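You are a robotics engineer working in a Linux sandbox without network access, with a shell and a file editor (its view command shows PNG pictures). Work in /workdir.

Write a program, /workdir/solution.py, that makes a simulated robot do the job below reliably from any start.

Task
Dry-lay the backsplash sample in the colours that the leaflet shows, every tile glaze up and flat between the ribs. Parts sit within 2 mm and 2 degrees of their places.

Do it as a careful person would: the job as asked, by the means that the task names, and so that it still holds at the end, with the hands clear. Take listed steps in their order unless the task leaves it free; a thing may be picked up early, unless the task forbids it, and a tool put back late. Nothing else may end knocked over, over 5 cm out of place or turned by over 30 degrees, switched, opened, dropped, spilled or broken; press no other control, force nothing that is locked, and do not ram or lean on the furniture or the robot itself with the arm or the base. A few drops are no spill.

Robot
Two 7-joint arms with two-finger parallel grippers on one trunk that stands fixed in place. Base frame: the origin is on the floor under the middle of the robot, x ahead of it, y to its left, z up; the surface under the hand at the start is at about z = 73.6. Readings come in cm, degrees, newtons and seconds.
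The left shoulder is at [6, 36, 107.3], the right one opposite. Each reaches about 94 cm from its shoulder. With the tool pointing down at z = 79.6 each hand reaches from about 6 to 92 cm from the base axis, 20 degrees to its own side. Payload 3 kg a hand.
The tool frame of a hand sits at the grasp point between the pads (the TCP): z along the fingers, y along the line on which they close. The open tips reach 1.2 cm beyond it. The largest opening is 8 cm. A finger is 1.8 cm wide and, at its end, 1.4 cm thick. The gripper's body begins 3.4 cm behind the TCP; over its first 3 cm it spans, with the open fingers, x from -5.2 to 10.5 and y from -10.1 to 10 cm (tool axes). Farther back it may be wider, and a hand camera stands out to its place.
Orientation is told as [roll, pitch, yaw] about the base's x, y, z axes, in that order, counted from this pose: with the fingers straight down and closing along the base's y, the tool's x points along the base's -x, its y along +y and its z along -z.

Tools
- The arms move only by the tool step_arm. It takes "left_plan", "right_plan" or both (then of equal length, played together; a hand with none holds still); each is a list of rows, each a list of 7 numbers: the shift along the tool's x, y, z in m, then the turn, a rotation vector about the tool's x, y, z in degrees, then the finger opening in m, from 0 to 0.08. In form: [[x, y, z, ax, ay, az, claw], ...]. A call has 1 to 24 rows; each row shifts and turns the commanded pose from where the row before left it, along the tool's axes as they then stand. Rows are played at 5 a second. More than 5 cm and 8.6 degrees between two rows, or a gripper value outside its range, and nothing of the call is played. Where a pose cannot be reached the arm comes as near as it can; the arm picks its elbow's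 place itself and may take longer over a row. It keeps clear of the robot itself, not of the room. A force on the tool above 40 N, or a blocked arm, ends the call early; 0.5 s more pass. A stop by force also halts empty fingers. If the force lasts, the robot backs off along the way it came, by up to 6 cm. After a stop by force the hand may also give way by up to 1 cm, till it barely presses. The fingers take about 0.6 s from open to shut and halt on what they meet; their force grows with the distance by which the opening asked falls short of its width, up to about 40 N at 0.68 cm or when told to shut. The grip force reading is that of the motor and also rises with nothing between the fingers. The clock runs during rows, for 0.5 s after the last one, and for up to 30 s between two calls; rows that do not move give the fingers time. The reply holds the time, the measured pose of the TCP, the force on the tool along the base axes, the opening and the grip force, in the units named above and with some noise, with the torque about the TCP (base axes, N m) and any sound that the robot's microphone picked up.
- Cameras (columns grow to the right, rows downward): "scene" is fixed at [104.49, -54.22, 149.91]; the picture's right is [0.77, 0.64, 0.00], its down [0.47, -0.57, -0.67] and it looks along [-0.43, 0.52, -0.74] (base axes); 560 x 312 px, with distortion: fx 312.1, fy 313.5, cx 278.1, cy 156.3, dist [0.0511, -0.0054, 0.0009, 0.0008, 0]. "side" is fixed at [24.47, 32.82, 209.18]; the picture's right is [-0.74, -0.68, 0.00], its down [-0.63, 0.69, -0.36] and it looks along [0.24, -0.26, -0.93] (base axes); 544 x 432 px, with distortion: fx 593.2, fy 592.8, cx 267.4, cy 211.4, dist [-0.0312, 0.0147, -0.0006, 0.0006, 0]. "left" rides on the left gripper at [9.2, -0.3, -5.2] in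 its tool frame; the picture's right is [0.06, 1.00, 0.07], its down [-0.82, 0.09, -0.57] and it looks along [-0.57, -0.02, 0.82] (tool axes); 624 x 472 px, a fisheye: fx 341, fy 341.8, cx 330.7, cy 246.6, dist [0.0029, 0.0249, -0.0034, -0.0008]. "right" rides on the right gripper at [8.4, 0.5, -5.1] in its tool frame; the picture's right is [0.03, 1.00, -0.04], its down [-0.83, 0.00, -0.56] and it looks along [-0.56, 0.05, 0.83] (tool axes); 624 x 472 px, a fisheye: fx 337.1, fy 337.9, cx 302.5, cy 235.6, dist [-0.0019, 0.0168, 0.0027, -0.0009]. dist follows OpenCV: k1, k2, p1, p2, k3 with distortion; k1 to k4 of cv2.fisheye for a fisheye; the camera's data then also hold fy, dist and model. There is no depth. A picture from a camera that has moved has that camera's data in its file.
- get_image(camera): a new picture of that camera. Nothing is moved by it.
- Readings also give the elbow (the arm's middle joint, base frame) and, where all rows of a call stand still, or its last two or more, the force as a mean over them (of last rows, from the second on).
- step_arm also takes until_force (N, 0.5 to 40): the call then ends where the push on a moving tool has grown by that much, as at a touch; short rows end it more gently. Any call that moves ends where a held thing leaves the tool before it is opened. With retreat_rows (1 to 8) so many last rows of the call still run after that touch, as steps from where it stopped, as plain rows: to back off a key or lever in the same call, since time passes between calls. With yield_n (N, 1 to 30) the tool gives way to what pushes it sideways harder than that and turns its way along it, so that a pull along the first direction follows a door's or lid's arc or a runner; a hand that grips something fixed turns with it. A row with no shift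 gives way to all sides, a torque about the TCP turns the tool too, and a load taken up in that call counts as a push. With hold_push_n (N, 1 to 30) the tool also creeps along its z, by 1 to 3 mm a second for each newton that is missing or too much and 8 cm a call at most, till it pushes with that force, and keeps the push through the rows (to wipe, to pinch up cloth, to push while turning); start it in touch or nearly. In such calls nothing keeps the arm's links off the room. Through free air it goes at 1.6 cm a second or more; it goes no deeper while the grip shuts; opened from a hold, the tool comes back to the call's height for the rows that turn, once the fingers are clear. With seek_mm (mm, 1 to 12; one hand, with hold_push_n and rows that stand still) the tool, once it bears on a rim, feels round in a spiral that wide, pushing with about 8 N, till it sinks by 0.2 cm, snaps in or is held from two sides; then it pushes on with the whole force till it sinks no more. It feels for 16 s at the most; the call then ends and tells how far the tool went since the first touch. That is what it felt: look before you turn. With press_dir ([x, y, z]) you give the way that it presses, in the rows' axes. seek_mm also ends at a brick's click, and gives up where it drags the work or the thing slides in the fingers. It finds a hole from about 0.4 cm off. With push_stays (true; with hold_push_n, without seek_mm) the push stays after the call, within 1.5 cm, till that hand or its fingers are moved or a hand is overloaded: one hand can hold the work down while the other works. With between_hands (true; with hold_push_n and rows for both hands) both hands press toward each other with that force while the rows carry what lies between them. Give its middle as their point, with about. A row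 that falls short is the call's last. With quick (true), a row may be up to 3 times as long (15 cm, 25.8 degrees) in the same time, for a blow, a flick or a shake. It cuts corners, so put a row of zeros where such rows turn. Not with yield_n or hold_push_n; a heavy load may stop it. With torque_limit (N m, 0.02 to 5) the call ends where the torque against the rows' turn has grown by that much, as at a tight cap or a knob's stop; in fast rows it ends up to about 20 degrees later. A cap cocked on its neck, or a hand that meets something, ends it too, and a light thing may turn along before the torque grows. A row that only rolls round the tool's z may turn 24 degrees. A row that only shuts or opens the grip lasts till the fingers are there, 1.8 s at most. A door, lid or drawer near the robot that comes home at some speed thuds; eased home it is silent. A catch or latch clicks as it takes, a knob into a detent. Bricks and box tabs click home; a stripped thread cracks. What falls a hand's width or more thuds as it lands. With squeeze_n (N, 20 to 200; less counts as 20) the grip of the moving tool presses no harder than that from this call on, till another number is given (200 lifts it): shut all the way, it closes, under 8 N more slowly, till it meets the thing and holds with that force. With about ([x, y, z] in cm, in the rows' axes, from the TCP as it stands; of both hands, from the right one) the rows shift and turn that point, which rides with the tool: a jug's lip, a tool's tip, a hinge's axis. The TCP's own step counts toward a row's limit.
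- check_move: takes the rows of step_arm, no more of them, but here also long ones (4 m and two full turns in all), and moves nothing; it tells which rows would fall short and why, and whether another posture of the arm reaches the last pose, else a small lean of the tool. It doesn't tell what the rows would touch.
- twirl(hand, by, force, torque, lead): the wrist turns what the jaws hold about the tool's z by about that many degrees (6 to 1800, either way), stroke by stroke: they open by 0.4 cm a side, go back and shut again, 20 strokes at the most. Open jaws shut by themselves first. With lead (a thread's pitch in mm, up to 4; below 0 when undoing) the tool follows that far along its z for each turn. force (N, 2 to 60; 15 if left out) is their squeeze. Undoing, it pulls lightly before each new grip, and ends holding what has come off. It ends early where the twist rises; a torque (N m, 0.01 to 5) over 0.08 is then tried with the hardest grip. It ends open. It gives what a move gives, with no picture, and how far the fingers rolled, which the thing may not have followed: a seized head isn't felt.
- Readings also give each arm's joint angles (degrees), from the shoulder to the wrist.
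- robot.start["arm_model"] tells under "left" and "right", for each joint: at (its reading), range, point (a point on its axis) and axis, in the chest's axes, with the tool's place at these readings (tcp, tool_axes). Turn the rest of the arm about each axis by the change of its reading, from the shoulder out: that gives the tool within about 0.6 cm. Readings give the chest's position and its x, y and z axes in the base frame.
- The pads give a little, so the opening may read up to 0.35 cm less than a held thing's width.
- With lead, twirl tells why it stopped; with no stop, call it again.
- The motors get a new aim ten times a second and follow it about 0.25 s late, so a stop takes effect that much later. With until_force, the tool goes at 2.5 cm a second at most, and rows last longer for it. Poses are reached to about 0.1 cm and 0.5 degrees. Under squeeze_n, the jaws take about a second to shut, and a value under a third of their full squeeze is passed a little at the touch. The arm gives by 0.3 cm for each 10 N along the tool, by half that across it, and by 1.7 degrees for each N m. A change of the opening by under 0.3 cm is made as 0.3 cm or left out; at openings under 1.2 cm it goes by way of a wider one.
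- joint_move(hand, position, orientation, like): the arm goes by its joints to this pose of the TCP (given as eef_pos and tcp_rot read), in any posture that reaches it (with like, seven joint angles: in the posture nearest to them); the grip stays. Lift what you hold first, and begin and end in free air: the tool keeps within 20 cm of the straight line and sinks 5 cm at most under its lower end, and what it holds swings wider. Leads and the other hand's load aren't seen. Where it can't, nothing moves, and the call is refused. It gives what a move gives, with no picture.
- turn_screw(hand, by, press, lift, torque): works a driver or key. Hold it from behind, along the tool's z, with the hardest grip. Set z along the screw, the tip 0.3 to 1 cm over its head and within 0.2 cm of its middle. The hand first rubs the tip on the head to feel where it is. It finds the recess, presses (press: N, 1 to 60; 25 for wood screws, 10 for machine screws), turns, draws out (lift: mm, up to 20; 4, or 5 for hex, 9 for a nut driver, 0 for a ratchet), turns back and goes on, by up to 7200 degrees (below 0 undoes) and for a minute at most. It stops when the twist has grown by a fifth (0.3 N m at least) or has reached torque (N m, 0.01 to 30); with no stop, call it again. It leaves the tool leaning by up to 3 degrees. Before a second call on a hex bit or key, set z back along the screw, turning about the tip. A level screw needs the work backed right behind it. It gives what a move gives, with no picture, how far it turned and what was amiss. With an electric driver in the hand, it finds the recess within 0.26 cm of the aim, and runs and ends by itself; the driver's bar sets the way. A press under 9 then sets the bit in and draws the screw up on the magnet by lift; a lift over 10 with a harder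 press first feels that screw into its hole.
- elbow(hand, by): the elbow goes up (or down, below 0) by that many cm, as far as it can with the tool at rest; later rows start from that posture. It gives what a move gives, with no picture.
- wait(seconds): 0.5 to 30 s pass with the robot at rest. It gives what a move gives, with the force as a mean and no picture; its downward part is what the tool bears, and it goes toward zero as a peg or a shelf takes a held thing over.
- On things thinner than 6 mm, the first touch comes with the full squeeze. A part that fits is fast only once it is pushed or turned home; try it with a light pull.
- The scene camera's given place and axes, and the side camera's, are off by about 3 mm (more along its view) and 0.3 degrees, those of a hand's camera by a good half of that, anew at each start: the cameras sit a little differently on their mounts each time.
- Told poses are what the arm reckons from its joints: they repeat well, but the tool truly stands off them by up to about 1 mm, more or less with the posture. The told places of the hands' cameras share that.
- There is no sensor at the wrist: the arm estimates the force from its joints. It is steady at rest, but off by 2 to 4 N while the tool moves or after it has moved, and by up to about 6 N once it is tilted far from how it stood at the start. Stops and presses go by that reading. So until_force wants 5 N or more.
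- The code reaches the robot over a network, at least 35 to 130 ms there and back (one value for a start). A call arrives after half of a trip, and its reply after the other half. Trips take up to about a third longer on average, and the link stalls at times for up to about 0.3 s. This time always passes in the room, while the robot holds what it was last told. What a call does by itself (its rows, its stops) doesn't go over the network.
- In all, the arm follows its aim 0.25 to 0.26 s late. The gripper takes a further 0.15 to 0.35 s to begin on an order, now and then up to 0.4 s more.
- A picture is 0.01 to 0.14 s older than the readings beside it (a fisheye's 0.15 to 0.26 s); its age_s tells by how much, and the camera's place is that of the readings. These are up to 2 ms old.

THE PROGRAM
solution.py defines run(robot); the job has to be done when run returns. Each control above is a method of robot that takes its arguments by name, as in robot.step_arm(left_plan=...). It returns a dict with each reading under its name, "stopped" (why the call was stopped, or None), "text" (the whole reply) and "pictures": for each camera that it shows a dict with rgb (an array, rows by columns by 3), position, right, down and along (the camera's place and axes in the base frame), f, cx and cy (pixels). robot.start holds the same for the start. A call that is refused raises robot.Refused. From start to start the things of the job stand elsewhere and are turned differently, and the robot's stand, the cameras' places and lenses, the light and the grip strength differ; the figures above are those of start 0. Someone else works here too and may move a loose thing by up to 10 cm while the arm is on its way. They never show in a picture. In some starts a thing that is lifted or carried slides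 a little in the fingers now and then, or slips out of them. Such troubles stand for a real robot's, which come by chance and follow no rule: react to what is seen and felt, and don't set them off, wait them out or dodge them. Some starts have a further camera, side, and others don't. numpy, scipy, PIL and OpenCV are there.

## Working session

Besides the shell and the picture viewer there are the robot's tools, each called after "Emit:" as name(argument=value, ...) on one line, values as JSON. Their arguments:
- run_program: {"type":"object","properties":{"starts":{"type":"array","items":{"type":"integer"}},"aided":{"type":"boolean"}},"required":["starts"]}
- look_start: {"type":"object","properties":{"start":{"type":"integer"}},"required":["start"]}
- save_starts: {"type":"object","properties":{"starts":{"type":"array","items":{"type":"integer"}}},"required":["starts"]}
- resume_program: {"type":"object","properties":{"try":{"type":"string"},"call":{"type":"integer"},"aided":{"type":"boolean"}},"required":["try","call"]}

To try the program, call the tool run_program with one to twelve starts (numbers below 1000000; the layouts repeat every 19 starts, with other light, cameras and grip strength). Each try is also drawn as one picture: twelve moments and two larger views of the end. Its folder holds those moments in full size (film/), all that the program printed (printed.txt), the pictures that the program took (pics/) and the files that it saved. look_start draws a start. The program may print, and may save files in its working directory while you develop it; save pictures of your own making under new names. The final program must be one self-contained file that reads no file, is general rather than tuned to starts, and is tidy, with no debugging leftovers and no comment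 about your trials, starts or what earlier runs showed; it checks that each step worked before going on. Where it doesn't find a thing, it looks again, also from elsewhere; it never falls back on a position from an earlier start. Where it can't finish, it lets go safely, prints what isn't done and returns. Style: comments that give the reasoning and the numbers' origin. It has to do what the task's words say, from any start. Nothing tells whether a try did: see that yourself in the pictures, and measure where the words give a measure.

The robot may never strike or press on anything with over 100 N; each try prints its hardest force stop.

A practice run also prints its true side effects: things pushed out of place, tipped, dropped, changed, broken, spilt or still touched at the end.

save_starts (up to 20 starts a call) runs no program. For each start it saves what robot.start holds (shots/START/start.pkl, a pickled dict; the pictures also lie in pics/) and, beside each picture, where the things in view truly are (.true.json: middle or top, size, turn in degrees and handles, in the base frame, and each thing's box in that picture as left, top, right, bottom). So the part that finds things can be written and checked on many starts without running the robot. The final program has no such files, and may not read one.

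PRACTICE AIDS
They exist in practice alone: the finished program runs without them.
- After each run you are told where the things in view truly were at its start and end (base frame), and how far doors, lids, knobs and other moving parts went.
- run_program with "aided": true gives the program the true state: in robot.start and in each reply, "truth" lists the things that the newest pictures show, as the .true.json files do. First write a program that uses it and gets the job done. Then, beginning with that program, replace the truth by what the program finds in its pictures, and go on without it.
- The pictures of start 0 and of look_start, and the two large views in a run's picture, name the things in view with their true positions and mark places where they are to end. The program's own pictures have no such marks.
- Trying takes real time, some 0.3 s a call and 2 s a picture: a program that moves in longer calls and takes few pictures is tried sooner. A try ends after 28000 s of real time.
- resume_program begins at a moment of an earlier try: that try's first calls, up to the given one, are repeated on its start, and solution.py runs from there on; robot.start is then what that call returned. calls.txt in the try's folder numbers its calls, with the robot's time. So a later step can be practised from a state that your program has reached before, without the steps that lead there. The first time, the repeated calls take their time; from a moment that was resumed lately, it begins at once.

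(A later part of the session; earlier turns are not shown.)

```bash
cd /workdir && wc -l src/*.py && cat dev/build.sh && cat src/g_job.py
```

```text
  164 src/a_geometry.py
  189 src/b_things.py
  172 src/c_vision.py
  255 src/d_finding.py
  130 src/e_arm.py
  194 src/f_planning.py
  505 src/g_job.py
 1609 total
#!/bin/bash
cd /workdir
if [ "$1" = final ]; then cat src/[a-z]_*.py > solution.py; else cat src/[a-z]_*.py dev/rec.py dev/trace.py "$@" > solution.py; fi
python -m py_compile solution.py && wc -l solution.py; rm -rf __pycache__
# ------------------------------------------------------------------ the job
TABLE = 73.6                   # the table's rough height, from the data sheet
PRESS = 0.25                   # aiming this far past a touch presses with about 6 N
SEATED = 0.15                  # a touch errs by 0.05 cm; a rib lifts a tile's middle by 0.25 cm
NEARLY = 0.8                   # so far off its place, even a border tile has its middle in the pocket
MOST_SETBACKS = 40             # after so many, more trying would only do harm


class Job(Scene):
    def __init__(self, robot):
        super().__init__([Arm(robot, 'left'), Arm(robot, 'right')])
        self.colours = {}      # by pocket, from the leaflet
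        self.held = None       # the Grip on the tile that is in a hand
        self.setbacks = 0

    # ---- getting about
    def over_board(self, x, y, z, yaw=0, pitch=0):
        return self.board.pose @ Pose([x, y, z], turn(z=yaw) @ turn(y=pitch) @ DOWN)

    def cruising_height(self, *tools):
        """The height of the TCP at which hand and tile pass over everything on the table.

        A tile is carried low, so that it lands flat and whole if it slips,
        but with room for its ends to dip by 10 degrees.
        """
        points, clearance = hand_points(OPEN, 0), 2.0
        if self.held:
            tile = self.held.tile.moved(self.held.hold.inverse())
            points, clearance = np.vstack([points, tile.corners()]), 0.3 + 0.17 * tile.half[0]
        top = max([self.board.pose.p[2] + THICK] + [tile.corners()[:, 2].max() for tile in self.loose])
        return top + clearance - min((points @ tool.R[2]).min() for tool in tools)

    def checked(self, stopped):
        if self.held and abs(self.held.arm.gap - 2 * self.held.tile.half[1]) > 0.5:
            self.held = None
            raise Setback('the tile slipped out of the fingers')
        if stopped:
            raise Setback('the hand met something on its way')

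    def lift(self, arm, height):
        if arm.aim.p[2] < height - 0.1:
            stopped = arm.move(arm.aim.at_height(height), step=1 if self.held else 3, rest=0)
            self.checked(stopped)

    def cross(self, arm, goal, opening=None):
        """Up, across and down.

        The hand crosses and turns well inside the board's far edge: there it is
        clear of the leaflet, and a tile that slips has no edge to tumble over.
        """
        low = self.cruising_height(arm.aim, goal)
        self.lift(arm, low)
        start, end = arm.aim, goal.at_height(max(low, goal.p[2]))
        start_back, end_back = (
            pose.shifted(-max(self.board.pose.local(pose.p)[0] - 7, 0) * self.board.pose.R[:, 0])
            for pose in (start, end))
        stopped = arm.move(start_back, end_back, end, step=2 if self.held else 4, opening=opening)
        self.checked(stopped)
        if goal.p[2] < low - 0.1:
            self.checked(arm.move(goal, until_force=GUARD))

    def park(self, arm):
        """Draw a hand back beside its own shoulder, out of the other's way."""
        place = Pose([42, 46 * arm.side, TABLE + 26], DOWN)
        if np.linalg.norm(arm.aim.p - place.p) > 2:
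            self.lift(arm, self.cruising_height(arm.aim) + 6)
            self.cross(arm, place, OPEN)
            arm.unwind()

    def travel(self, arm, goal, opening=None):
        for other in self.arms:
            if other is not arm or (arm.wound_up and not self.held):
                self.park(other)
        self.cross(arm, goal, opening)

    def look_from(self, arm, pose):
        self.travel(arm, arm.nearest(pose), OPEN)
        return arm.look()

    def touch(self, arm, tool, within):
        """Feel with shut fingers where they should touch.  Returns how much higher they did."""
        self.travel(arm, tool.shifted(within * UP), opening=0)
        arm.correct(tool.shifted(within * UP))
        if not arm.feel(tool.shifted(-within * UP)):
            raise Setback('the fingertips found nothing to touch')
        return arm.pose.p[2] - tool.p[2]

    # ---- finding out how things are
    def find_board(self):
        """Sight the board from high up until two sightings cross."""
        sightings = []
        for (x, y), arm in itertools.product(((56, 19), (42, 24), (56, 42), (68, 24)), self.arms):
            arm.move(arm.aim.at_height(TABLE + 30), Pose([x, y * arm.side, TABLE + 30], DOWN), opening=OPEN)
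            view = arm.look()
            board = sight_board(view, TABLE + BASE[2] + SLAB[2])
            if board:
                sightings.append((view.camera.p, board))
            if len(sightings) > 1:
                board, spread = min((board_at(sightings[-2:], TABLE + z) for z in np.arange(-3, 8, 0.1)),
                                    key=lambda crossing: crossing[1])
                if spread < 0.8:
                    return board
        raise Setback('the backer board is not in sight')

    def measure_board(self, arm):
        """Feel the board's height in an oblong pocket, then see it from five sides."""
        pocket = min((p for p in POCKETS if p[2:] == (2, 1, 90)),
                     key=lambda p: np.linalg.norm(self.board.seat(p).p - arm.shoulder))
        floor = self.board.seat(pocket).at_height(self.board.pose.p[2] + TIP)
        rise = self.touch(arm, Pose(floor.p, self.board.pose.R @ DOWN), 2.0)
        views = [self.look_from(arm, self.over_board(x, y * arm.side, z + rise, -yaw * arm.side))
                 for x, y, z, yaw in ((0, 3, 5, 0), (-2, 6, 5, 90), (-2, 3, 9, 170), (0, 0, 11, 90), (0, 3, 13, 0))]
        board, support = calibrate(self.board.moved(self.board.pose.shifted(rise * UP)), views)
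        if support < 0.7:
            raise Setback('the ribs do not match the pattern')
        return board

    def read_leaflet(self):
        """Read the colours, until two views agree on them."""
        arm = min(self.arms, key=lambda arm: np.linalg.norm(self.board.pose.p - arm.shoulder))
        for x, y, z in ((11, 0, 26), (5, -6, 24), (5, 8, 28)):
            views = [self.look_from(arm, self.over_board(x, y + apart, z, pitch=-33)) for apart in (4, -7)]
            sheet = leaflet_plane(views, self.board)
            one, other = (read_panel(view, sheet) for view in views)
            if one and other and one[0] == other[0]:
                self.colours, self.fixtures = other[0], [other[1]]
                return
        raise Setback('the leaflet cannot be read')

    def prepare(self):
        left, right = self.arms
        self.board = self.find_board()
        self.board = self.measure_board(left)
        right.rebase(self.board.pose.p - self.measure_board(right).pose.p)
        self.read_leaflet()
        self.survey()

    def follow_board(self, views, guesses=()):
        """Keep track of the board, which has play in its cleats on a plank that lies loose.

        It is sought close by first, then farther off and at the guessed poses.
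        The right pose has a support over 0.8; a pitch off, 0.7 still fits.
        """
        board, fits = self.board, []
        for pose, reach in [(board.pose, 0.25)] + [(pose, 0.8) for pose in (board.pose, *guesses)]:
            guess = board.moved(pose.at_height(board.pose.p[2]))
            spread = (reach / 2, reach / 2, 0.05, 0.05, 0.05, 1.5 * reach)
            fits.append(fit(guess, views, guess.laid_tiles() + self.loose, spread, reach))
            if fits[-1].support > 0.77 and fits[-1].count > 100 * reach:
                pose = fits[-1].model.pose
                self.board = board.moved(Pose(pose.p, turn(z=pose.yaw)).at_height(board.pose.p[2]))
                return fits[-1]
        return fits[0]

    def survey(self, near=None):
        """Look round, first `near` a point, until every tile that is still needed is found."""
        spots = [(x, y * side) for ring in (((-3, 27), (5, 11)), ((-11, 7), (8, 33), (-22, 10)), ((-16, 31), (0, 44)))
                 for side in (1, -1) for x, y in ring]
        if near is not None:   # the camera looks at the table about 6 cm ahead of the TCP
            x, y, _ = self.board.pose.local(near)
            spots = [(min(x - 2, 10), y + 5), (min(x - 9, 4), y - 5)] + \
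                sorted(spots, key=lambda spot: np.hypot(spot[0] + 6 - x, spot[1] - y))
        views, before = [], self.loose
        for x, y in spots:
            pose = self.over_board(x, y, 15 if near is not None and len(views) < 2 else 23)
            views.append(self.look_from(self.handiest(pose), pose))
            if len(views) % 2:
                continue
            if self.follow_board(views).support < 0.55:
                sighted = (sight_board(view, self.board.pose.p[2]) for view in views[-2:])
                self.follow_board(views, [board.pose for board in sighted if board])
            self.take_stock(views, before)
            if not self.missing():
                return

    def take_stock(self, views, before):
        """Keep those of the tiles known `before` that still show, and seek the rest."""
        def seek(least, tumbled=False):
            return find_tiles(views, self.board, self.missing(), self.loose, least, tumbled)

        # The first views only take clear finds, as stray edges can give a support of 0.7,
        # and a tile that shows in part is taken to lie under a fallen one.
        first = len(views) <= 4
        self.loose = before
        unseen = [tile for tile in before
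                  if any(view.overlooks(tile) and view.sees(tile.corners()).all() for view in views)
                  and shows_colour(tile, views, self.board, self.solids(but=tile)) < (0.25 if first else 0.85)]
        tiles = before + (seek(0.75) if unseen else [])
        self.loose = [tile for tile in tiles if tile not in unseen
                      or heights(tiles, tile.pose.p) > tile.pose.p[2] + THICK]      # another one covers it
        if first:
            self.loose += seek(0.75)
        if len(views) > 2:
            self.loose += seek(CLEAR, tumbled=True)
        if not first:
            self.loose += seek(0.6)

    def missing(self):
        """How many tiles of each colour are still needed and not found."""
        needed = Counter(colour for pocket, colour in self.colours.items() if pocket not in self.board.laid)
        return needed - Counter(tile.colour for tile in self.loose)

    def handiest(self, pose):
        """The arm that reaches a pose and has the shorter way to it."""
        return min(self.arms, key=lambda arm: (max(3 - arm.slack(pose), 0), np.linalg.norm(arm.aim.p - pose.p)))

    def confirm(self, arm, tile, tool):
        """Measure a tile and its neighbours closely, from over the pose `tool`."""
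        views = [self.look_from(arm, tool.shifted(5 * UP))]
        found = locate(tile, views, self.solids(but=tile, each_rib=True))
        if found.support < 0.8:                # a glint or a shadow: look from farther back too
            views.append(self.look_from(arm, (tool @ Pose([4, 2, 0])).shifted(7 * UP)))
            found = locate(tile, views, self.solids(but=tile, each_rib=True))
        if found.support < 0.6:
            self.lose(tile, 'is not where it was')
        tile.pose = found.model.pose
        for other in self.loose:
            if other is not tile and other.distance(tile.pose.p) < tile.half[1] + 2.5:
                found = fit(other, views, self.solids(but=other), FLAT, 0.3)
                if found.support > 0.7:
                    other.pose = found.model.pose

    def lose(self, tile, why):
        """Forget where a tile is, so that it is looked for afresh."""
        self.loose.remove(tile)
        raise Setback(f'the {tile.colour} tile {why}')

    # ---- handling a tile
    def slide(self, arm, tile, tool, shift):
        """Press on a tile and draw it along: the pads grip better than the clay does."""
        start = tile.pose.p
        self.confirm(arm, tile, tool)
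        off = tile.pose.p - start
            return
        if abs(self.touch(arm, tool.shifted(off), 0.8)) > 0.4:
            self.lose(tile, 'is not under the fingertips')
        pressed = arm.aim.shifted(-PRESS * UP)
        if arm.move(pressed, pressed.shifted(shift), step=0.3, until_force=2 * GUARD):
            self.lose(tile, 'does not slide')
        tile.pose = tile.pose.shifted(shift)

    def pick(self, grip):
        """Grip a tile.  Returns False if the close look calls for another plan."""
        arm, tile, width = grip.arm, grip.tile, 2 * grip.tile.half[1]
        self.confirm(arm, tile, tile.pose @ grip.hold)
        tool, solids = tile.pose @ grip.hold, self.solids(but=tile)
        if arm.slack(tool) < SLACK / 2 or not self.clear(tool, width + PLAY / 2, solids):
            return False
        # With room to spare, the fingers give the tile half of it.
        opening = width + (3 * PLAY if self.clear(tool, width + 5 * PLAY, solids) else PLAY)
        above = tool @ Pose(-1.2 * UP)
        self.travel(arm, above, opening)
        arm.correct(above)
        if arm.move(tool, until_force=TOUCH) or tool.local(arm.pose.p)[2] < -0.13:
            self.margin += 0.15
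            self.lose(tile, 'leaves the fingers no room')
        arm.set_fingers(0)
        # Shutting has centred the tile and turned it square; its height is unchanged.
        centred = (arm.pose @ grip.hold.inverse()).at_height(tile.pose.p[2])
        found = fit(tile.moved(centred), [arm.look()], solids, GRIPPED, 0.4)
        if abs(arm.gap - width) > 0.4 or found.support < 0.6:
            arm.set_fingers(opening)
            self.lose(tile, 'is not between the fingers')
        self.loose.remove(tile)
        self.held = Grip(arm, tile, found.model.pose.inverse() @ arm.pose)
        return True

    def release(self):
        grip, self.held = self.held, None
        grip.arm.set_fingers(2 * grip.tile.half[1] + 2 * PLAY)

    def set_down(self, place):
        arm, tile, tool = self.held.arm, self.held.tile, place @ self.held.hold
        self.travel(arm, tool.shifted(1.6 * UP))       # a tile that has slid hangs up to 1.3 cm lower
        touched = arm.feel(tool.shifted(-0.7 * UP))
        self.checked(None)
        if not touched:
            raise Setback('there is nothing to set the tile down on')
        self.release()
        if tile.face == 'side' and place.tilt > 20:
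            # The tipped tile leans on the lower finger, which lets it down by drawing away.
            arm.move(arm.aim.shifted(2.5 * unit(place.R[:, 2] * [1, 1, 0])), step=0.3, until_force=GUARD)
            self.survey(place.p)
        else:
            self.loose.append(tile.moved(place))

    def hand_over(self):
        """Turn over a tile that is held by its back: the other hand takes it by its glaze."""
        giver, tile, width = self.held.arm, self.held.tile, 2 * self.held.tile.half[1]
        taker, = (arm for arm in self.arms if arm is not giver)
        # Both hands lie level and point at each other, midway between the shoulders and the board.
        giving, taking = (Pose([45, 0, 0], turn(x=-90 * arm.side) @ turn(z=-90 * arm.side) @ DOWN)
                          for arm in (giver, taker))
        tool = min((giving @ Pose(R=DOWN) @ turned @ self.held.hold for turned in turns_of(tile)), key=giver.strain)
        self.travel(giver, tool.at_height(self.cruising_height(tool, taking)))
        # The taker grips a finger's width and 0.5 cm farther along, and deep enough for both arms' error.
        now = giver.pose @ self.held.hold.inverse() @ Pose(R=DOWN)
        along = now.local(giver.pose.place(TIP * UP))[0]
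        tool = Pose(now.place([along - np.copysign(FINGER_WIDTH + 0.5, along), 0, 0]), taking.R) @ Pose(-TIP * UP)
        self.cross(taker, tool @ Pose(-6 * UP), width + 1.5)
        self.checked(taker.move(tool, step=1, until_force=GUARD))
        taker.correct(tool)
        taker.set_fingers(0)
        if abs(taker.gap - width) > 0.4:
            taker.move(tool @ Pose(-6 * UP), opening=OPEN)
            raise Setback('the other hand did not get hold of the tile')
        self.release()
        self.held = Grip(taker, self.board.tile(tile.colour, tile.pose), now.inverse() @ tool)
        giver.move(giver.aim @ Pose(-6 * UP), step=1)

    def put_aside(self, pocket):
        """Put the held tile glaze up where it can be gripped for its pocket."""
        if self.held.tile.face == 'back':
            self.hand_over()
        place = self.free_place(self.held, pocket)
        if not place:
            raise Setback('there is no free place for the tile')
        self.set_down(place)

    def aim_at(self, pocket):
        """Measure the board and the hold from beside the pocket, which the tile would hide.

        The second and third looks are from over the pocket's far end, whose
        rib would else be behind the fingers.
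        """
        grip, views = self.held, []
        arm, tile = grip.arm, grip.tile
        tool = self.laying_pose(arm, pocket, tile, grip.hold)
        aside = np.copysign(tile.half[1] + 1.6, tool.local(self.board.pose.p)[1])
        x, y = np.array(pocket[:2]) * PITCH
        lever = np.array([[1, 0, 0, 0, 0, -np.radians(y)], [0, 1, 0, 0, 0, np.radians(x)]])
        for shift in ((2, aside), (-tile.half[0] - 1, -aside), (-tile.half[0] - 1, aside)):
            pose = (tool @ Pose([*shift, 0])).at_height(self.cruising_height(tool))
            self.travel(arm, pose if arm.slack(pose) > SLACK else arm.nearest(pose))
            views.append(arm.look())
            held = fit(tile.moved(arm.pose @ grip.hold.inverse()), views[-1:], (), HELD, 0.25)
            if held.support < 0.6:
                raise Setback('the tile has slid in the fingers')
            grip.hold = held.model.pose.inverse() @ arm.pose
            views[-1].hand.append(held.model)
            found = self.follow_board(views)
            # A tile has 0.08 cm of room on each side; the pocket is to be known to a quarter of that.
            if found.support > 0.77 and np.diag(lever @ found.covariance @ lever.T).max() < 0.02 ** 2:
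                break
        if found.support < 0.55:
            raise Setback('the board is not where it was')
        return self.laying_pose(arm, pocket, tile, grip.hold)

    def insert(self, pocket):
        """Lower the held tile between the ribs until it or the fingertips bear, and let go."""
        arm = self.held.arm
        for _ in range(2):
            tool = self.aim_at(pocket)
            self.travel(arm, tool.shifted((THICK + 0.3) * UP))
            arm.correct(tool.shifted((THICK + 0.3) * UP))
            over_ribs = tool.shifted((RIB_HEIGHT + 0.2) * UP)
            if not arm.feel(over_ribs):
                arm.correct(over_ribs)
                arm.feel(tool.shifted(-0.4 * UP))
            self.checked(None)
            if arm.pose.p[2] < over_ribs.p[2]:
                return self.release()
        raise Setback('the tile does not go down between its neighbours')

    def settle(self, arm, pocket, within=NEARLY):
        """Feel whether a tile lies flat in this pocket, and nudge it home from `within` so far."""
        tile = self.board.tile(self.colours[pocket], self.board.seat(pocket))
        tool = self.laying_pose(arm, pocket, tile, Pose((tile.half[2] + TIP) * UP, DOWN))
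        rise = self.touch(arm, tool, THICK + 0.3)
        for past in (0.0, 0.1, 0.2):
            if rise > SEATED * 2 / 3:
                self.nudge(arm, tile, tool, within, past)
                rise = self.touch(arm, tool, THICK + 0.3)
        if abs(rise) < SEATED:
            self.board.laid[pocket] = tile.colour
        return pocket in self.board.laid

    def nudge(self, arm, tile, tool, within, past):
        """Push in from all round with the shut fingers, `past` where the tile's edges belong.

        The fingertips go 0.2 cm over the laid tiles.  So they never bear on
        anything, meet only an edge that a rib has raised, and lose it as it drops.
        """
        x, y, _ = tile.half + [FINGER_WIDTH / 2, FINGER_THICK, 0] - past
        corner = tile.half[0] - 1
        pushes = [((end * corner, side * y), (0, side)) for side in (1, -1) for end in (side, -side)]
        for edge, outward in pushes + [((end * x, 0), (end, 0)) for end in (1, -1)]:
            goal = (tool @ Pose([*edge, 0])).shifted(0.2 * UP)
            start = goal @ Pose((within + 0.2) * np.array([*outward, 0]))
            if arm.slack(start) > 0.2 and self.clear(start, 0, self.fixtures):
                self.checked(arm.move(arm.aim.at_height(start.p[2] + 1.5), start.shifted(1.5 * UP), step=2))
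                arm.move(start, goal, step=0.2, until_force=GUARD)

    def coax(self, tile, pocket, within):
        """Settle a fallen tile if it lies `within` so far of its place.  Returns whether it is laid."""
        off = tile.moved(self.board.seat(pocket)).distance(tile.corners()).max()
        if off < within and self.settle(self.layers(pocket)[0], pocket, within):
            self.loose.remove(tile)
        return pocket in self.board.laid

    # ---- the order of work
    def advance(self, pocket):
        """Do the next thing toward filling a pocket."""
        colour, seat = self.colours[pocket], self.board.seat(pocket)
        space = self.board.tile(colour, seat)
        tiles = [tile for tile in self.loose if tile.colour == colour]
        upright = [tile for tile in tiles if tile.face == 'glaze']
        if any(self.coax(tile, pocket, NEARLY) for tile in upright):
            return
        floor = seat.place(lattice(-space.half[:2], space.half[:2], 0.3))
        in_way = [tile for tile in self.loose if heights([tile], floor).any()]
        # A fallen tile goes first, as it may cover others; one that has tumbled goes last.
        for choice in [in_way] if in_way else [list(filter(self.fallen, upright)), upright, tiles]:
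            kind, how = self.plan(choice, pocket, may_lay=all(tile in upright for tile in choice))
            if kind == 'slide':
                self.slide(*how)
            elif kind == 'fetch' and self.pick(how[0]):
                self.put_aside(pocket)
            elif kind == 'lay' and self.pick(how[0]):
                self.insert(pocket)
                if not self.settle(how[0].arm, pocket):
                    raise Setback(f'the {colour} tile does not lie flat in its pocket')
            if kind:
                return
        # Sunk half way in beside its neighbours, a tile gives the fingers no hold, but it can be nudged.
        if any(self.coax(tile, pocket, tile.half[1] + 0.3) for tile in upright):
            return
        self.loose = [tile for tile in self.loose if tile not in (in_way or tiles)]
        raise Setback(f'no {colour} tile can be got at')

    def free_hand(self, pocket):
        """Put a held tile on the table, or else back, or else let it go where it is."""
        for put in (lambda: self.put_aside(pocket), lambda: self.set_down(self.held.tile.pose)):
            if self.held:
                try:
                    put()
                except Setback as setback:
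                    print(f'Setting a tile down: {setback}.')
        if self.held:
            self.held.arm.feel(self.held.arm.aim.at_height(self.board.pose.p[2]))
            self.release()

    def fill(self, pocket):
        """Work at a pocket until its tile is laid or the patience for it is used up."""
        self.margin, trouble = 0.1, None
        limit = min(self.setbacks + 8, MOST_SETBACKS)
        for _ in range(20):
            if pocket in self.board.laid or self.setbacks >= limit:
                return
            try:
                if trouble is not None:
                    self.survey(trouble)
                    trouble = None
                    if all(tile.colour != self.colours[pocket] for tile in self.loose):
                        return
                self.advance(pocket)
            except Setback as setback:
                print(f'{describe(pocket, self.colours)}: {setback}.')
                trouble = min(self.arms, key=lambda arm: arm.pose.p[2]).pose.p
                self.free_hand(pocket)
                self.setbacks += 1

    def inspect(self):
        """Look the laid tiles over once more, and feel for any whose glaze doesn't show."""
        views = [self.look_from(arm, self.over_board(x, y * arm.side, 13))
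                 for arm in self.arms for x, y in ((-6, 10), (1, 4))]
        self.follow_board(views)
        for pocket, tile in list(zip(self.board.laid, self.board.laid_tiles())):
            if shows_colour(tile, views, self.board, ()) < 0.8:
                del self.board.laid[pocket]
                if not self.settle(self.layers(pocket)[0], pocket):
                    print(f'{describe(pocket, self.colours)} is no longer in its pocket.')

    def work(self):
        for _ in range(3):
            try:
                if self.colours:
                    self.survey(self.board.pose.p)
                else:
                    self.prepare()
                for pocket in POCKETS:
                    self.fill(pocket)
                self.inspect()
                if len(self.board.laid) == len(POCKETS) or self.setbacks >= MOST_SETBACKS:
                    return
            except Setback as setback:
                print(f'Looking round: {setback}.')


def describe(pocket, colours):
    return f'Tile {POCKETS.index(pocket) + 1} ({colours.get(pocket, "colour unread")})'


def run(robot):
    job = Job(robot)
    job.work()
    laid = job.board.laid if job.board else {}
    for arm in job.arms if job.board else ():
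        try:
            job.park(arm)
        except Setback as setback:
            print(f'The {arm.name} hand is not drawn back: {setback}.')
    undone = [describe(pocket, job.colours) for pocket in POCKETS if pocket not in laid]
    print('Not done: ' + ', '.join(undone) + '.' if undone else 'All tiles are laid and checked.')
```

```bash
cd /workdir && cat src/a_geometry.py src/b_things.py
```

```text
"""Dry-lay the backsplash sample.

Lengths are in cm, angles in degrees and forces in N throughout.
"""
import itertools
from collections import Counter
from contextlib import suppress
from dataclasses import dataclass, replace

import cv2
import numpy as np
from scipy.ndimage import gaussian_filter1d
from scipy.optimize import linprog, minimize
from scipy.spatial.transform import Rotation

# ------------------------------------------------------------------ the kit
# The kit's proportions, measured by camera and fingertip and given here for a
# pitch of 5 cm.  Its real size differs by some percent, so all of them are
# multiplied by the scale that is measured at the start.
PITCH = 5.0
JOINT = 0.3                    # a tile is this much smaller than its cells
THICK = 1.15                   # a tile's thickness
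GLAZE = 0.31                   # the glaze reaches this far down a tile's side
ROUND = 0.15                   # radius of the glaze's edge
RIB_WIDTH, RIB_HEIGHT = 0.14, 0.5
SLAB = (21.3, 31.3, 1.2)       # the backer board without its ribs
BASE = (32.3, 76.9, 1.15)      # the plank that carries board and loose tiles
BASE_AHEAD = 4.35              # from the board's middle to the plank's
CLEATS = [((x * 11.25, 0), (1.0, 7.5, 0.75)) for x in (1, -1)] + \
         [((0, y * 16.25), (5.6, 1.0, 0.75)) for y in (1, -1)]

# Length and width in pitches of the tiles of each colour.
CELLS = {'black': (2, 0.5), 'red': (3, 0.5), 'green': (2, 1), 'white': (2, 1),
         'yellow': (1, 1), 'blue': (1, 1)}

# The pockets as (x, y, length, width, turn), in pitches from the board's
# middle, x away from the robot and y to its left, grouped as the leaflet's
# steps group them: far border, left pinwheel, right pinwheel, near border.
STEPS = [
    [(1.75, 2, 2, 0.5, 90), (1.75, 0, 2, 0.5, 90), (1.75, -2, 2, 0.5, 90)],
    [(0, 1.5, 1, 1, 0), (1, 1, 2, 1, 90), (0.5, 2.5, 2, 1, 0), (-1, 2, 2, 1, 90), (-0.5, 0.5, 2, 1, 0)],
    [(0, -1.5, 1, 1, 0), (0.5, -0.5, 2, 1, 0), (1, -2, 2, 1, 90), (-0.5, -2.5, 2, 1, 0), (-1, -1, 2, 1, 90)],
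    [(-1.75, 1.5, 3, 0.5, 90), (-1.75, -1.5, 3, 0.5, 90)],
]
POCKETS = [pocket for step in STEPS for pocket in step]

UP = np.array([0.0, 0.0, 1.0])
SIDEWAYS = np.array([[0, 1], [0, -1], [1, 0], [-1, 0]])


# ----------------------------------------------------------------- geometry
def turn(x=0.0, y=0.0, z=0.0):
    """Rotation matrix of a rotation vector."""
    return cv2.Rodrigues(np.radians([x, y, z]).astype(float))[0]


def turn_vector(matrix):
    return Rotation.from_matrix(matrix).as_rotvec(degrees=True)


def unit(v):
    return v / (np.linalg.norm(v, axis=-1, keepdims=True) + 1e-12)


def ramp(value, zero, one):
    """A soft threshold: 0 at `zero`, rising to 1 at `one`."""
    return np.clip((value - zero) / (one - zero), 0, 1)


def joined(parts):
    """Several tuples of arrays as one tuple of longer arrays."""
    return tuple(np.concatenate(arrays) for arrays in zip(*parts))


class Pose:
    """A frame: its origin p and its axes, the columns of R."""

    def __init__(self, p=(0, 0, 0), R=np.eye(3)):
        self.p, self.R = np.array(p, float), R

    def __matmul__(self, other):
        return Pose(self.place(other.p), self.R @ other.R)

    def inverse(self):
        return Pose(-self.p @ self.R, self.R.T)

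    def place(self, points):
        return np.asarray(points) @ self.R.T + self.p

    def local(self, points):
        return (np.asarray(points) - self.p) @ self.R

    def nudged(self, x):
        """Shifted by x[:3] and turned by x[3:6] along its own axes."""
        return self @ Pose(x[:3], turn(*x[3:6]))

    def shifted(self, by):
        return Pose(self.p + by, self.R)

    def at_height(self, z):
        return Pose([*self.p[:2], z], self.R)

    @property
    def tilt(self):
        return np.degrees(np.arccos(min(1.0, abs(self.R[2, 2]))))

    @property
    def yaw(self):
        return np.degrees(np.arctan2(-self.R[0, 1], self.R[1, 1]))


@dataclass(eq=False)
class Box:
    pose: Pose
    half: np.ndarray

    def corners(self):
        return self.pose.place(np.array(list(itertools.product((1, -1), repeat=3))) * self.half)

    def distance(self, points):
        """How far points are outside the box; below 0 inside it."""
        out = abs(self.pose.local(points)) - self.half
        return np.linalg.norm(np.maximum(out, 0), axis=-1) + np.minimum(out.max(-1), 0)

    def entry(self, start, end, grow=0.0):
        """The share of each way from start to end at which it enters the box, else inf."""
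        a, b = self.pose.local(start), self.pose.local(end)
        half, way = self.half + grow, b - a + 1e-9
        one, other = (-half - a) / way, (half - a) / way
        first, last = np.minimum(one, other).max(-1), np.maximum(one, other).min(-1)
        return np.where((first < last) & (last > 0) & (first < 1), first, np.inf)


def span_box(frame, low, high):
    """The box between two corners that are given in a frame."""
    low, high = np.array(low, float), np.array(high, float)
    return Box(frame @ Pose((low + high) / 2), abs(high - low) / 2)


def heights(boxes, points, grow=0.0):
    """Height of the highest of the boxes, widened by `grow`, over or under each point."""
    top = np.array(points, float)
    top[..., 2] = 200.0
    share = np.min([box.entry(top, top - 200 * UP, np.array([grow, grow, 0])) for box in boxes], 0)
    return 200.0 * (1 - np.minimum(share, 1))


def lattice(low, high, cell):
    """A grid of points in the plane z = 0; x grows with the rows and y with the columns."""
    xs, ys = (np.linspace(a, b, round((b - a) / cell) + 1) for a, b in zip(low, high))
    return np.stack(np.meshgrid(xs, ys, 0.0, indexing='ij'), -1)[:, :, 0]


def outline(half, spacing, corner):
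    """Points along a rectangle's sides, `corner` clear of its ends, with outward normals."""
    points, normals = [], []
    for axis, sign in itertools.product((0, 1), (1, -1)):
        length = half[1 - axis] - corner
        for along in np.linspace(-length, length, max(3, int(2 * length / spacing) + 1)):
            normals.append(sign * np.eye(3)[axis])
            points.append(normals[-1] * half[axis] + along * np.eye(3)[1 - axis])
    return np.array(points), np.array(normals)


# ------------------------------------------------------ the tiles and board
# Colours are compared as "tints": (log brightness, log red/green, log
# green/blue).  A camera's exposure and colour cast only add a constant to
# these, so the difference of two tints in one picture is free of both.
# These are the tints of the glazes, the bare clay and the board less the plank's.
TINT = {'black': (-1.05, 0.0, -0.13), 'white': (0.48, -0.07, -0.15), 'red': (-0.5, 0.85, -0.02),
        'green': (-0.52, -0.62, 0.09), 'yellow': (0.05, 0.13, 0.92), 'blue': (-0.38, -0.38, -0.8),
        'clay': (-0.6, 0.4, 0.15), 'board': (0.0, -0.14, -0.19)}
DARKER = (-1.0, 0.0, 0.0)


def tint(rgb):
    r, g, b = np.moveaxis(np.asarray(rgb) + 8.0, -1, 0)    # + 8 calms the grain in the dark
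    return np.stack([np.log((r + g + b) / 3), np.log(r / g), np.log(g / b)], -1)


def likeness(tints, colour):
    """How much like this colour, from 0 to 1.  Gloss only pales a glaze, so its hue decides."""
    light, chroma = tints[..., 0], tints[..., 1:] - TINT['white'][1:]
    strength = np.linalg.norm(chroma, axis=-1)
    if colour == 'white':
        return ramp(light, 0.12, 0.3) * ramp(strength, 0.22, 0.12)
    if colour == 'black':
        return ramp(light, -0.3, -0.6) * ramp(strength, 0.36, 0.24)
    pure = np.subtract(TINT[colour], TINT['white'])[1:]
    cosine, share = unit(chroma) @ unit(pure), strength / np.linalg.norm(pure)
    if colour == 'green':      # the room's reflection turns it by up to 30 degrees, but no other hue is near
        return ramp(cosine, 0.7, 0.85) * ramp(share, 0.22, 0.42)
    if colour == 'clay':       # wood has nearly the same hue, but only half as much red
        return ramp(cosine, 0.85, 0.95) * ramp(tints[..., 1], 0.08, 0.18)
    return ramp(cosine, 0.85, 0.95) * ramp(share, 0.25, 0.5)


# Which way the glaze looks in a tile's axes, by the face that is up.
GLAZE_WAY = {'glaze': UP, 'back': -UP, 'side': np.array([0.0, 1.0, 0.0])}


@dataclass(eq=False)
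class Tile(Box):
    """Its x runs along its length, its z out of the face that is up."""
    colour: str
    face: str = 'glaze'

    def moved(self, pose):
        return replace(self, pose=pose)

    @property
    def top_colour(self):
        return self.colour if self.face == 'glaze' else 'clay'

    def edges(self, eye, laid=False):
        """Edges that show from `eye` (own axes): points, directions and changes of tint.

        Each change is the one met on crossing the edge out of the tile.  Of a
        laid tile only the far edges are sharp; the near ones are in the joint's shade.
        """
        points, normals = outline(self.half, *((PITCH, 0.8) if laid else (0.8, 0.55)))
        top, foot, along = points + self.half[2] * UP, points - self.half[2] * UP, np.cross(UP, normals)
        glaze, clay, way = np.array(TINT[self.colour]), np.array(TINT['clay']), GLAZE_WAY[self.face]
        hue = np.array([0, 1, 1])

        def outward(spots):
            # Only white is sure to be lighter than what lies beyond, and black, which mirrors
            # the lamps, is not even sure to be darker: it gets zeros, which stand for any change.
            glazed = spots @ way > self.half @ abs(way) - GLAZE
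            sure = {'white': 1, 'black': 0}.get(self.colour, hue)
            return -np.where(glazed[:, None], glaze * sure, clay * hue)

        sight = unit(eye - top)
        facing = (sight * normals).sum(1)
        # A side that faces away ends where the line of sight grazes the rounding.
        grazed = top + ROUND * (unit(np.cross(along, sight)) - normals - UP)
        parts = [(grazed, facing < -0.02, outward(grazed))]
        if not laid:
            seam = {'glaze': (top - GLAZE * UP, facing > 0.05, clay - glaze),
                    'back': (top, facing > 0.05, DARKER),
                    'side': (top - GLAZE * normals, normals @ way > 0.5, glaze - clay)}
            # A glazed foot is lost in the tile's shadow.
            parts += [seam[self.face], (foot, (facing > 0.15) & (self.face != 'back'), outward(foot))]
        return joined((p[use], along[use], np.broadcast_to(change, p.shape)[use]) for p, use, change in parts)


@dataclass(eq=False)
class Board:
    """Its origin is the middle of the pockets' floor; `laid` maps pockets to colours."""
    pose: Pose
    scale: float
    laid: dict

    def moved(self, pose):
        return replace(self, pose=pose)

    def tile(self, colour, pose, face='glaze'):
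        length, width = np.array(CELLS[colour]) * PITCH - JOINT
        size = (length, THICK, width) if face == 'side' else (length, width, THICK)
        return Tile(pose, np.array(size) * self.scale / 2, colour, face)

    def seat(self, pocket):
        """The pose of a tile that lies in the middle of this pocket."""
        x, y, _, _, yaw = pocket
        return self.pose @ Pose(np.array([x * PITCH, y * PITCH, THICK / 2]) * self.scale, turn(z=yaw))

    def laid_tiles(self):
        return [self.tile(colour, self.seat(pocket)) for pocket, colour in self.laid.items()]

    def block(self, middle, size, foot):
        half = np.array(size) * self.scale / 2
        return Box(self.pose @ Pose(np.array([*middle, foot]) * self.scale + half[2] * UP), half)

    @property
    def plank(self):
        return self.block((BASE_AHEAD, 0), BASE, -SLAB[2] - BASE[2])

    def solids(self, each_rib=False):
        """Table, plank, cleats, board and laid tiles; the ribs singly or as one block."""
        boxes = [self.block((0, 0), (300, 300, 1), -SLAB[2] - BASE[2] - 1), self.plank,
                 self.block((0, 0), SLAB, -SLAB[2])]
        boxes += [self.block(middle, size, -SLAB[2]) for middle, size in CLEATS]
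        spans = rib_lines() if each_rib else [np.array([[-2, -3], [2, 3]]) * PITCH]
        boxes += [self.block((a + b) / 2, (*(abs(b - a) + RIB_WIDTH), RIB_HEIGHT), 0) for a, b in spans]
        return boxes + self.laid_tiles()

    def edges(self, eye):
        """As Tile.edges: where a rib's light top meets its dark wall, and the laid tiles' edges.

        A laid tile has play, so it gets few points and the ribs outweigh it.
        """
        walls = [outline(np.array([2, 3]) * PITCH + RIB_WIDTH / 2, 1.0, 0.7)]
        for x, y, length, width, yaw in POCKETS:
            frame = Pose([x * PITCH, y * PITCH, 0], turn(z=yaw))
            points, normals = outline((np.array([length, width]) * PITCH - RIB_WIDTH) / 2, 1.0, 0.6)
            walls.append((frame.place(points), -normals @ frame.R.T))
        points, normals = joined(walls)
        points = (points + RIB_HEIGHT * UP) * self.scale
        use = (unit(eye - points) * normals).sum(1) > 0.03
        on_rim = np.arange(len(points)) < len(walls[0][0])
        parts = []
        for tile in self.moved(Pose()).laid_tiles():
            # A tile hides its pocket's walls and shades the outer rib beside it.
            use &= tile.distance(points + 0.5 * np.where(on_rim[:, None], -normals, normals)) > 0
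            spots, along, change = tile.edges(tile.pose.local(eye), laid=True)
            parts.append((tile.pose.place(spots), along @ tile.pose.R.T, change))
        ribs = points[use], np.cross(UP, normals[use]), np.tile(DARKER, (use.sum(), 1))
        return joined([ribs] + parts)


def pocket_corners(pocket, share=1.0):
    """Corners of a pocket's cells, or of their inner share, on a board of scale 1."""
    x, y, length, width, yaw = pocket
    half = np.array((width, length) if yaw else (length, width)) * share / 2
    return (np.array([x, y]) + half * [[1, 1], [1, -1], [-1, -1], [-1, 1]]) * PITCH


def rib_lines():
    return [pair for corners in map(pocket_corners, POCKETS)
            for pair in zip(corners, np.roll(corners, 1, 0))]


# ---------------------------------------------------------------- the hand
# From the robot's data sheet, in tool axes.
OPEN = 8.0
TIP = 1.22                     # the fingertips' reach beyond the TCP
FINGER_WIDTH, FINGER_THICK = 1.8, 1.4
BODY_BEHIND, BODY_SPAN = 3.4, 10.1
DOWN = np.diag([-1.0, 1.0, -1.0])      # the tool's axes at roll = pitch = yaw = 0


def hand_boxes(tool, gap):
    """The parts of a hand that its own camera sees: body, finger roots and pads."""
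    boxes = [span_box(tool, (-2.2, -BODY_SPAN, -12), (2.2, BODY_SPAN, -BODY_BEHIND))]
    for side in (1, -1):
        inner = side * gap / 2
        boxes.append(span_box(tool, (-1.1, inner + side * 0.8, -BODY_BEHIND), (1.1, inner + side * 2.6, -0.7)))
        boxes.append(span_box(tool, (-FINGER_WIDTH / 2, inner, -0.7),
                              (FINGER_WIDTH / 2, inner + side * FINGER_THICK, TIP)))
    return boxes


def hand_points(gap, margin):
    """Points on the hand's underside, in tool axes; `margin` widens the fingers."""
    half = np.array([FINGER_WIDTH / 2, FINGER_THICK]) + margin
    pad = lattice((-half[0], gap / 2), (half[0], gap / 2 + half[1]), 0.5).reshape(-1, 3)
    finger = np.vstack([pad + TIP * UP, pad + 0.4 * UP, pad + [0, 0.6, -0.7]])
    # The body and the camera's bracket keep half a centimetre clear.
    body = lattice((-3.5, -BODY_SPAN - 0.5), (3.5, BODY_SPAN + 0.5), 1.8).reshape(-1, 3)
    bracket = lattice((3.5, -2.5), (11.5, 2.5), 1.8).reshape(-1, 3)
    return np.vstack([finger, finger * [1, -1, 1], np.vstack([body, bracket]) - (BODY_BEHIND - 0.4) * UP])
```

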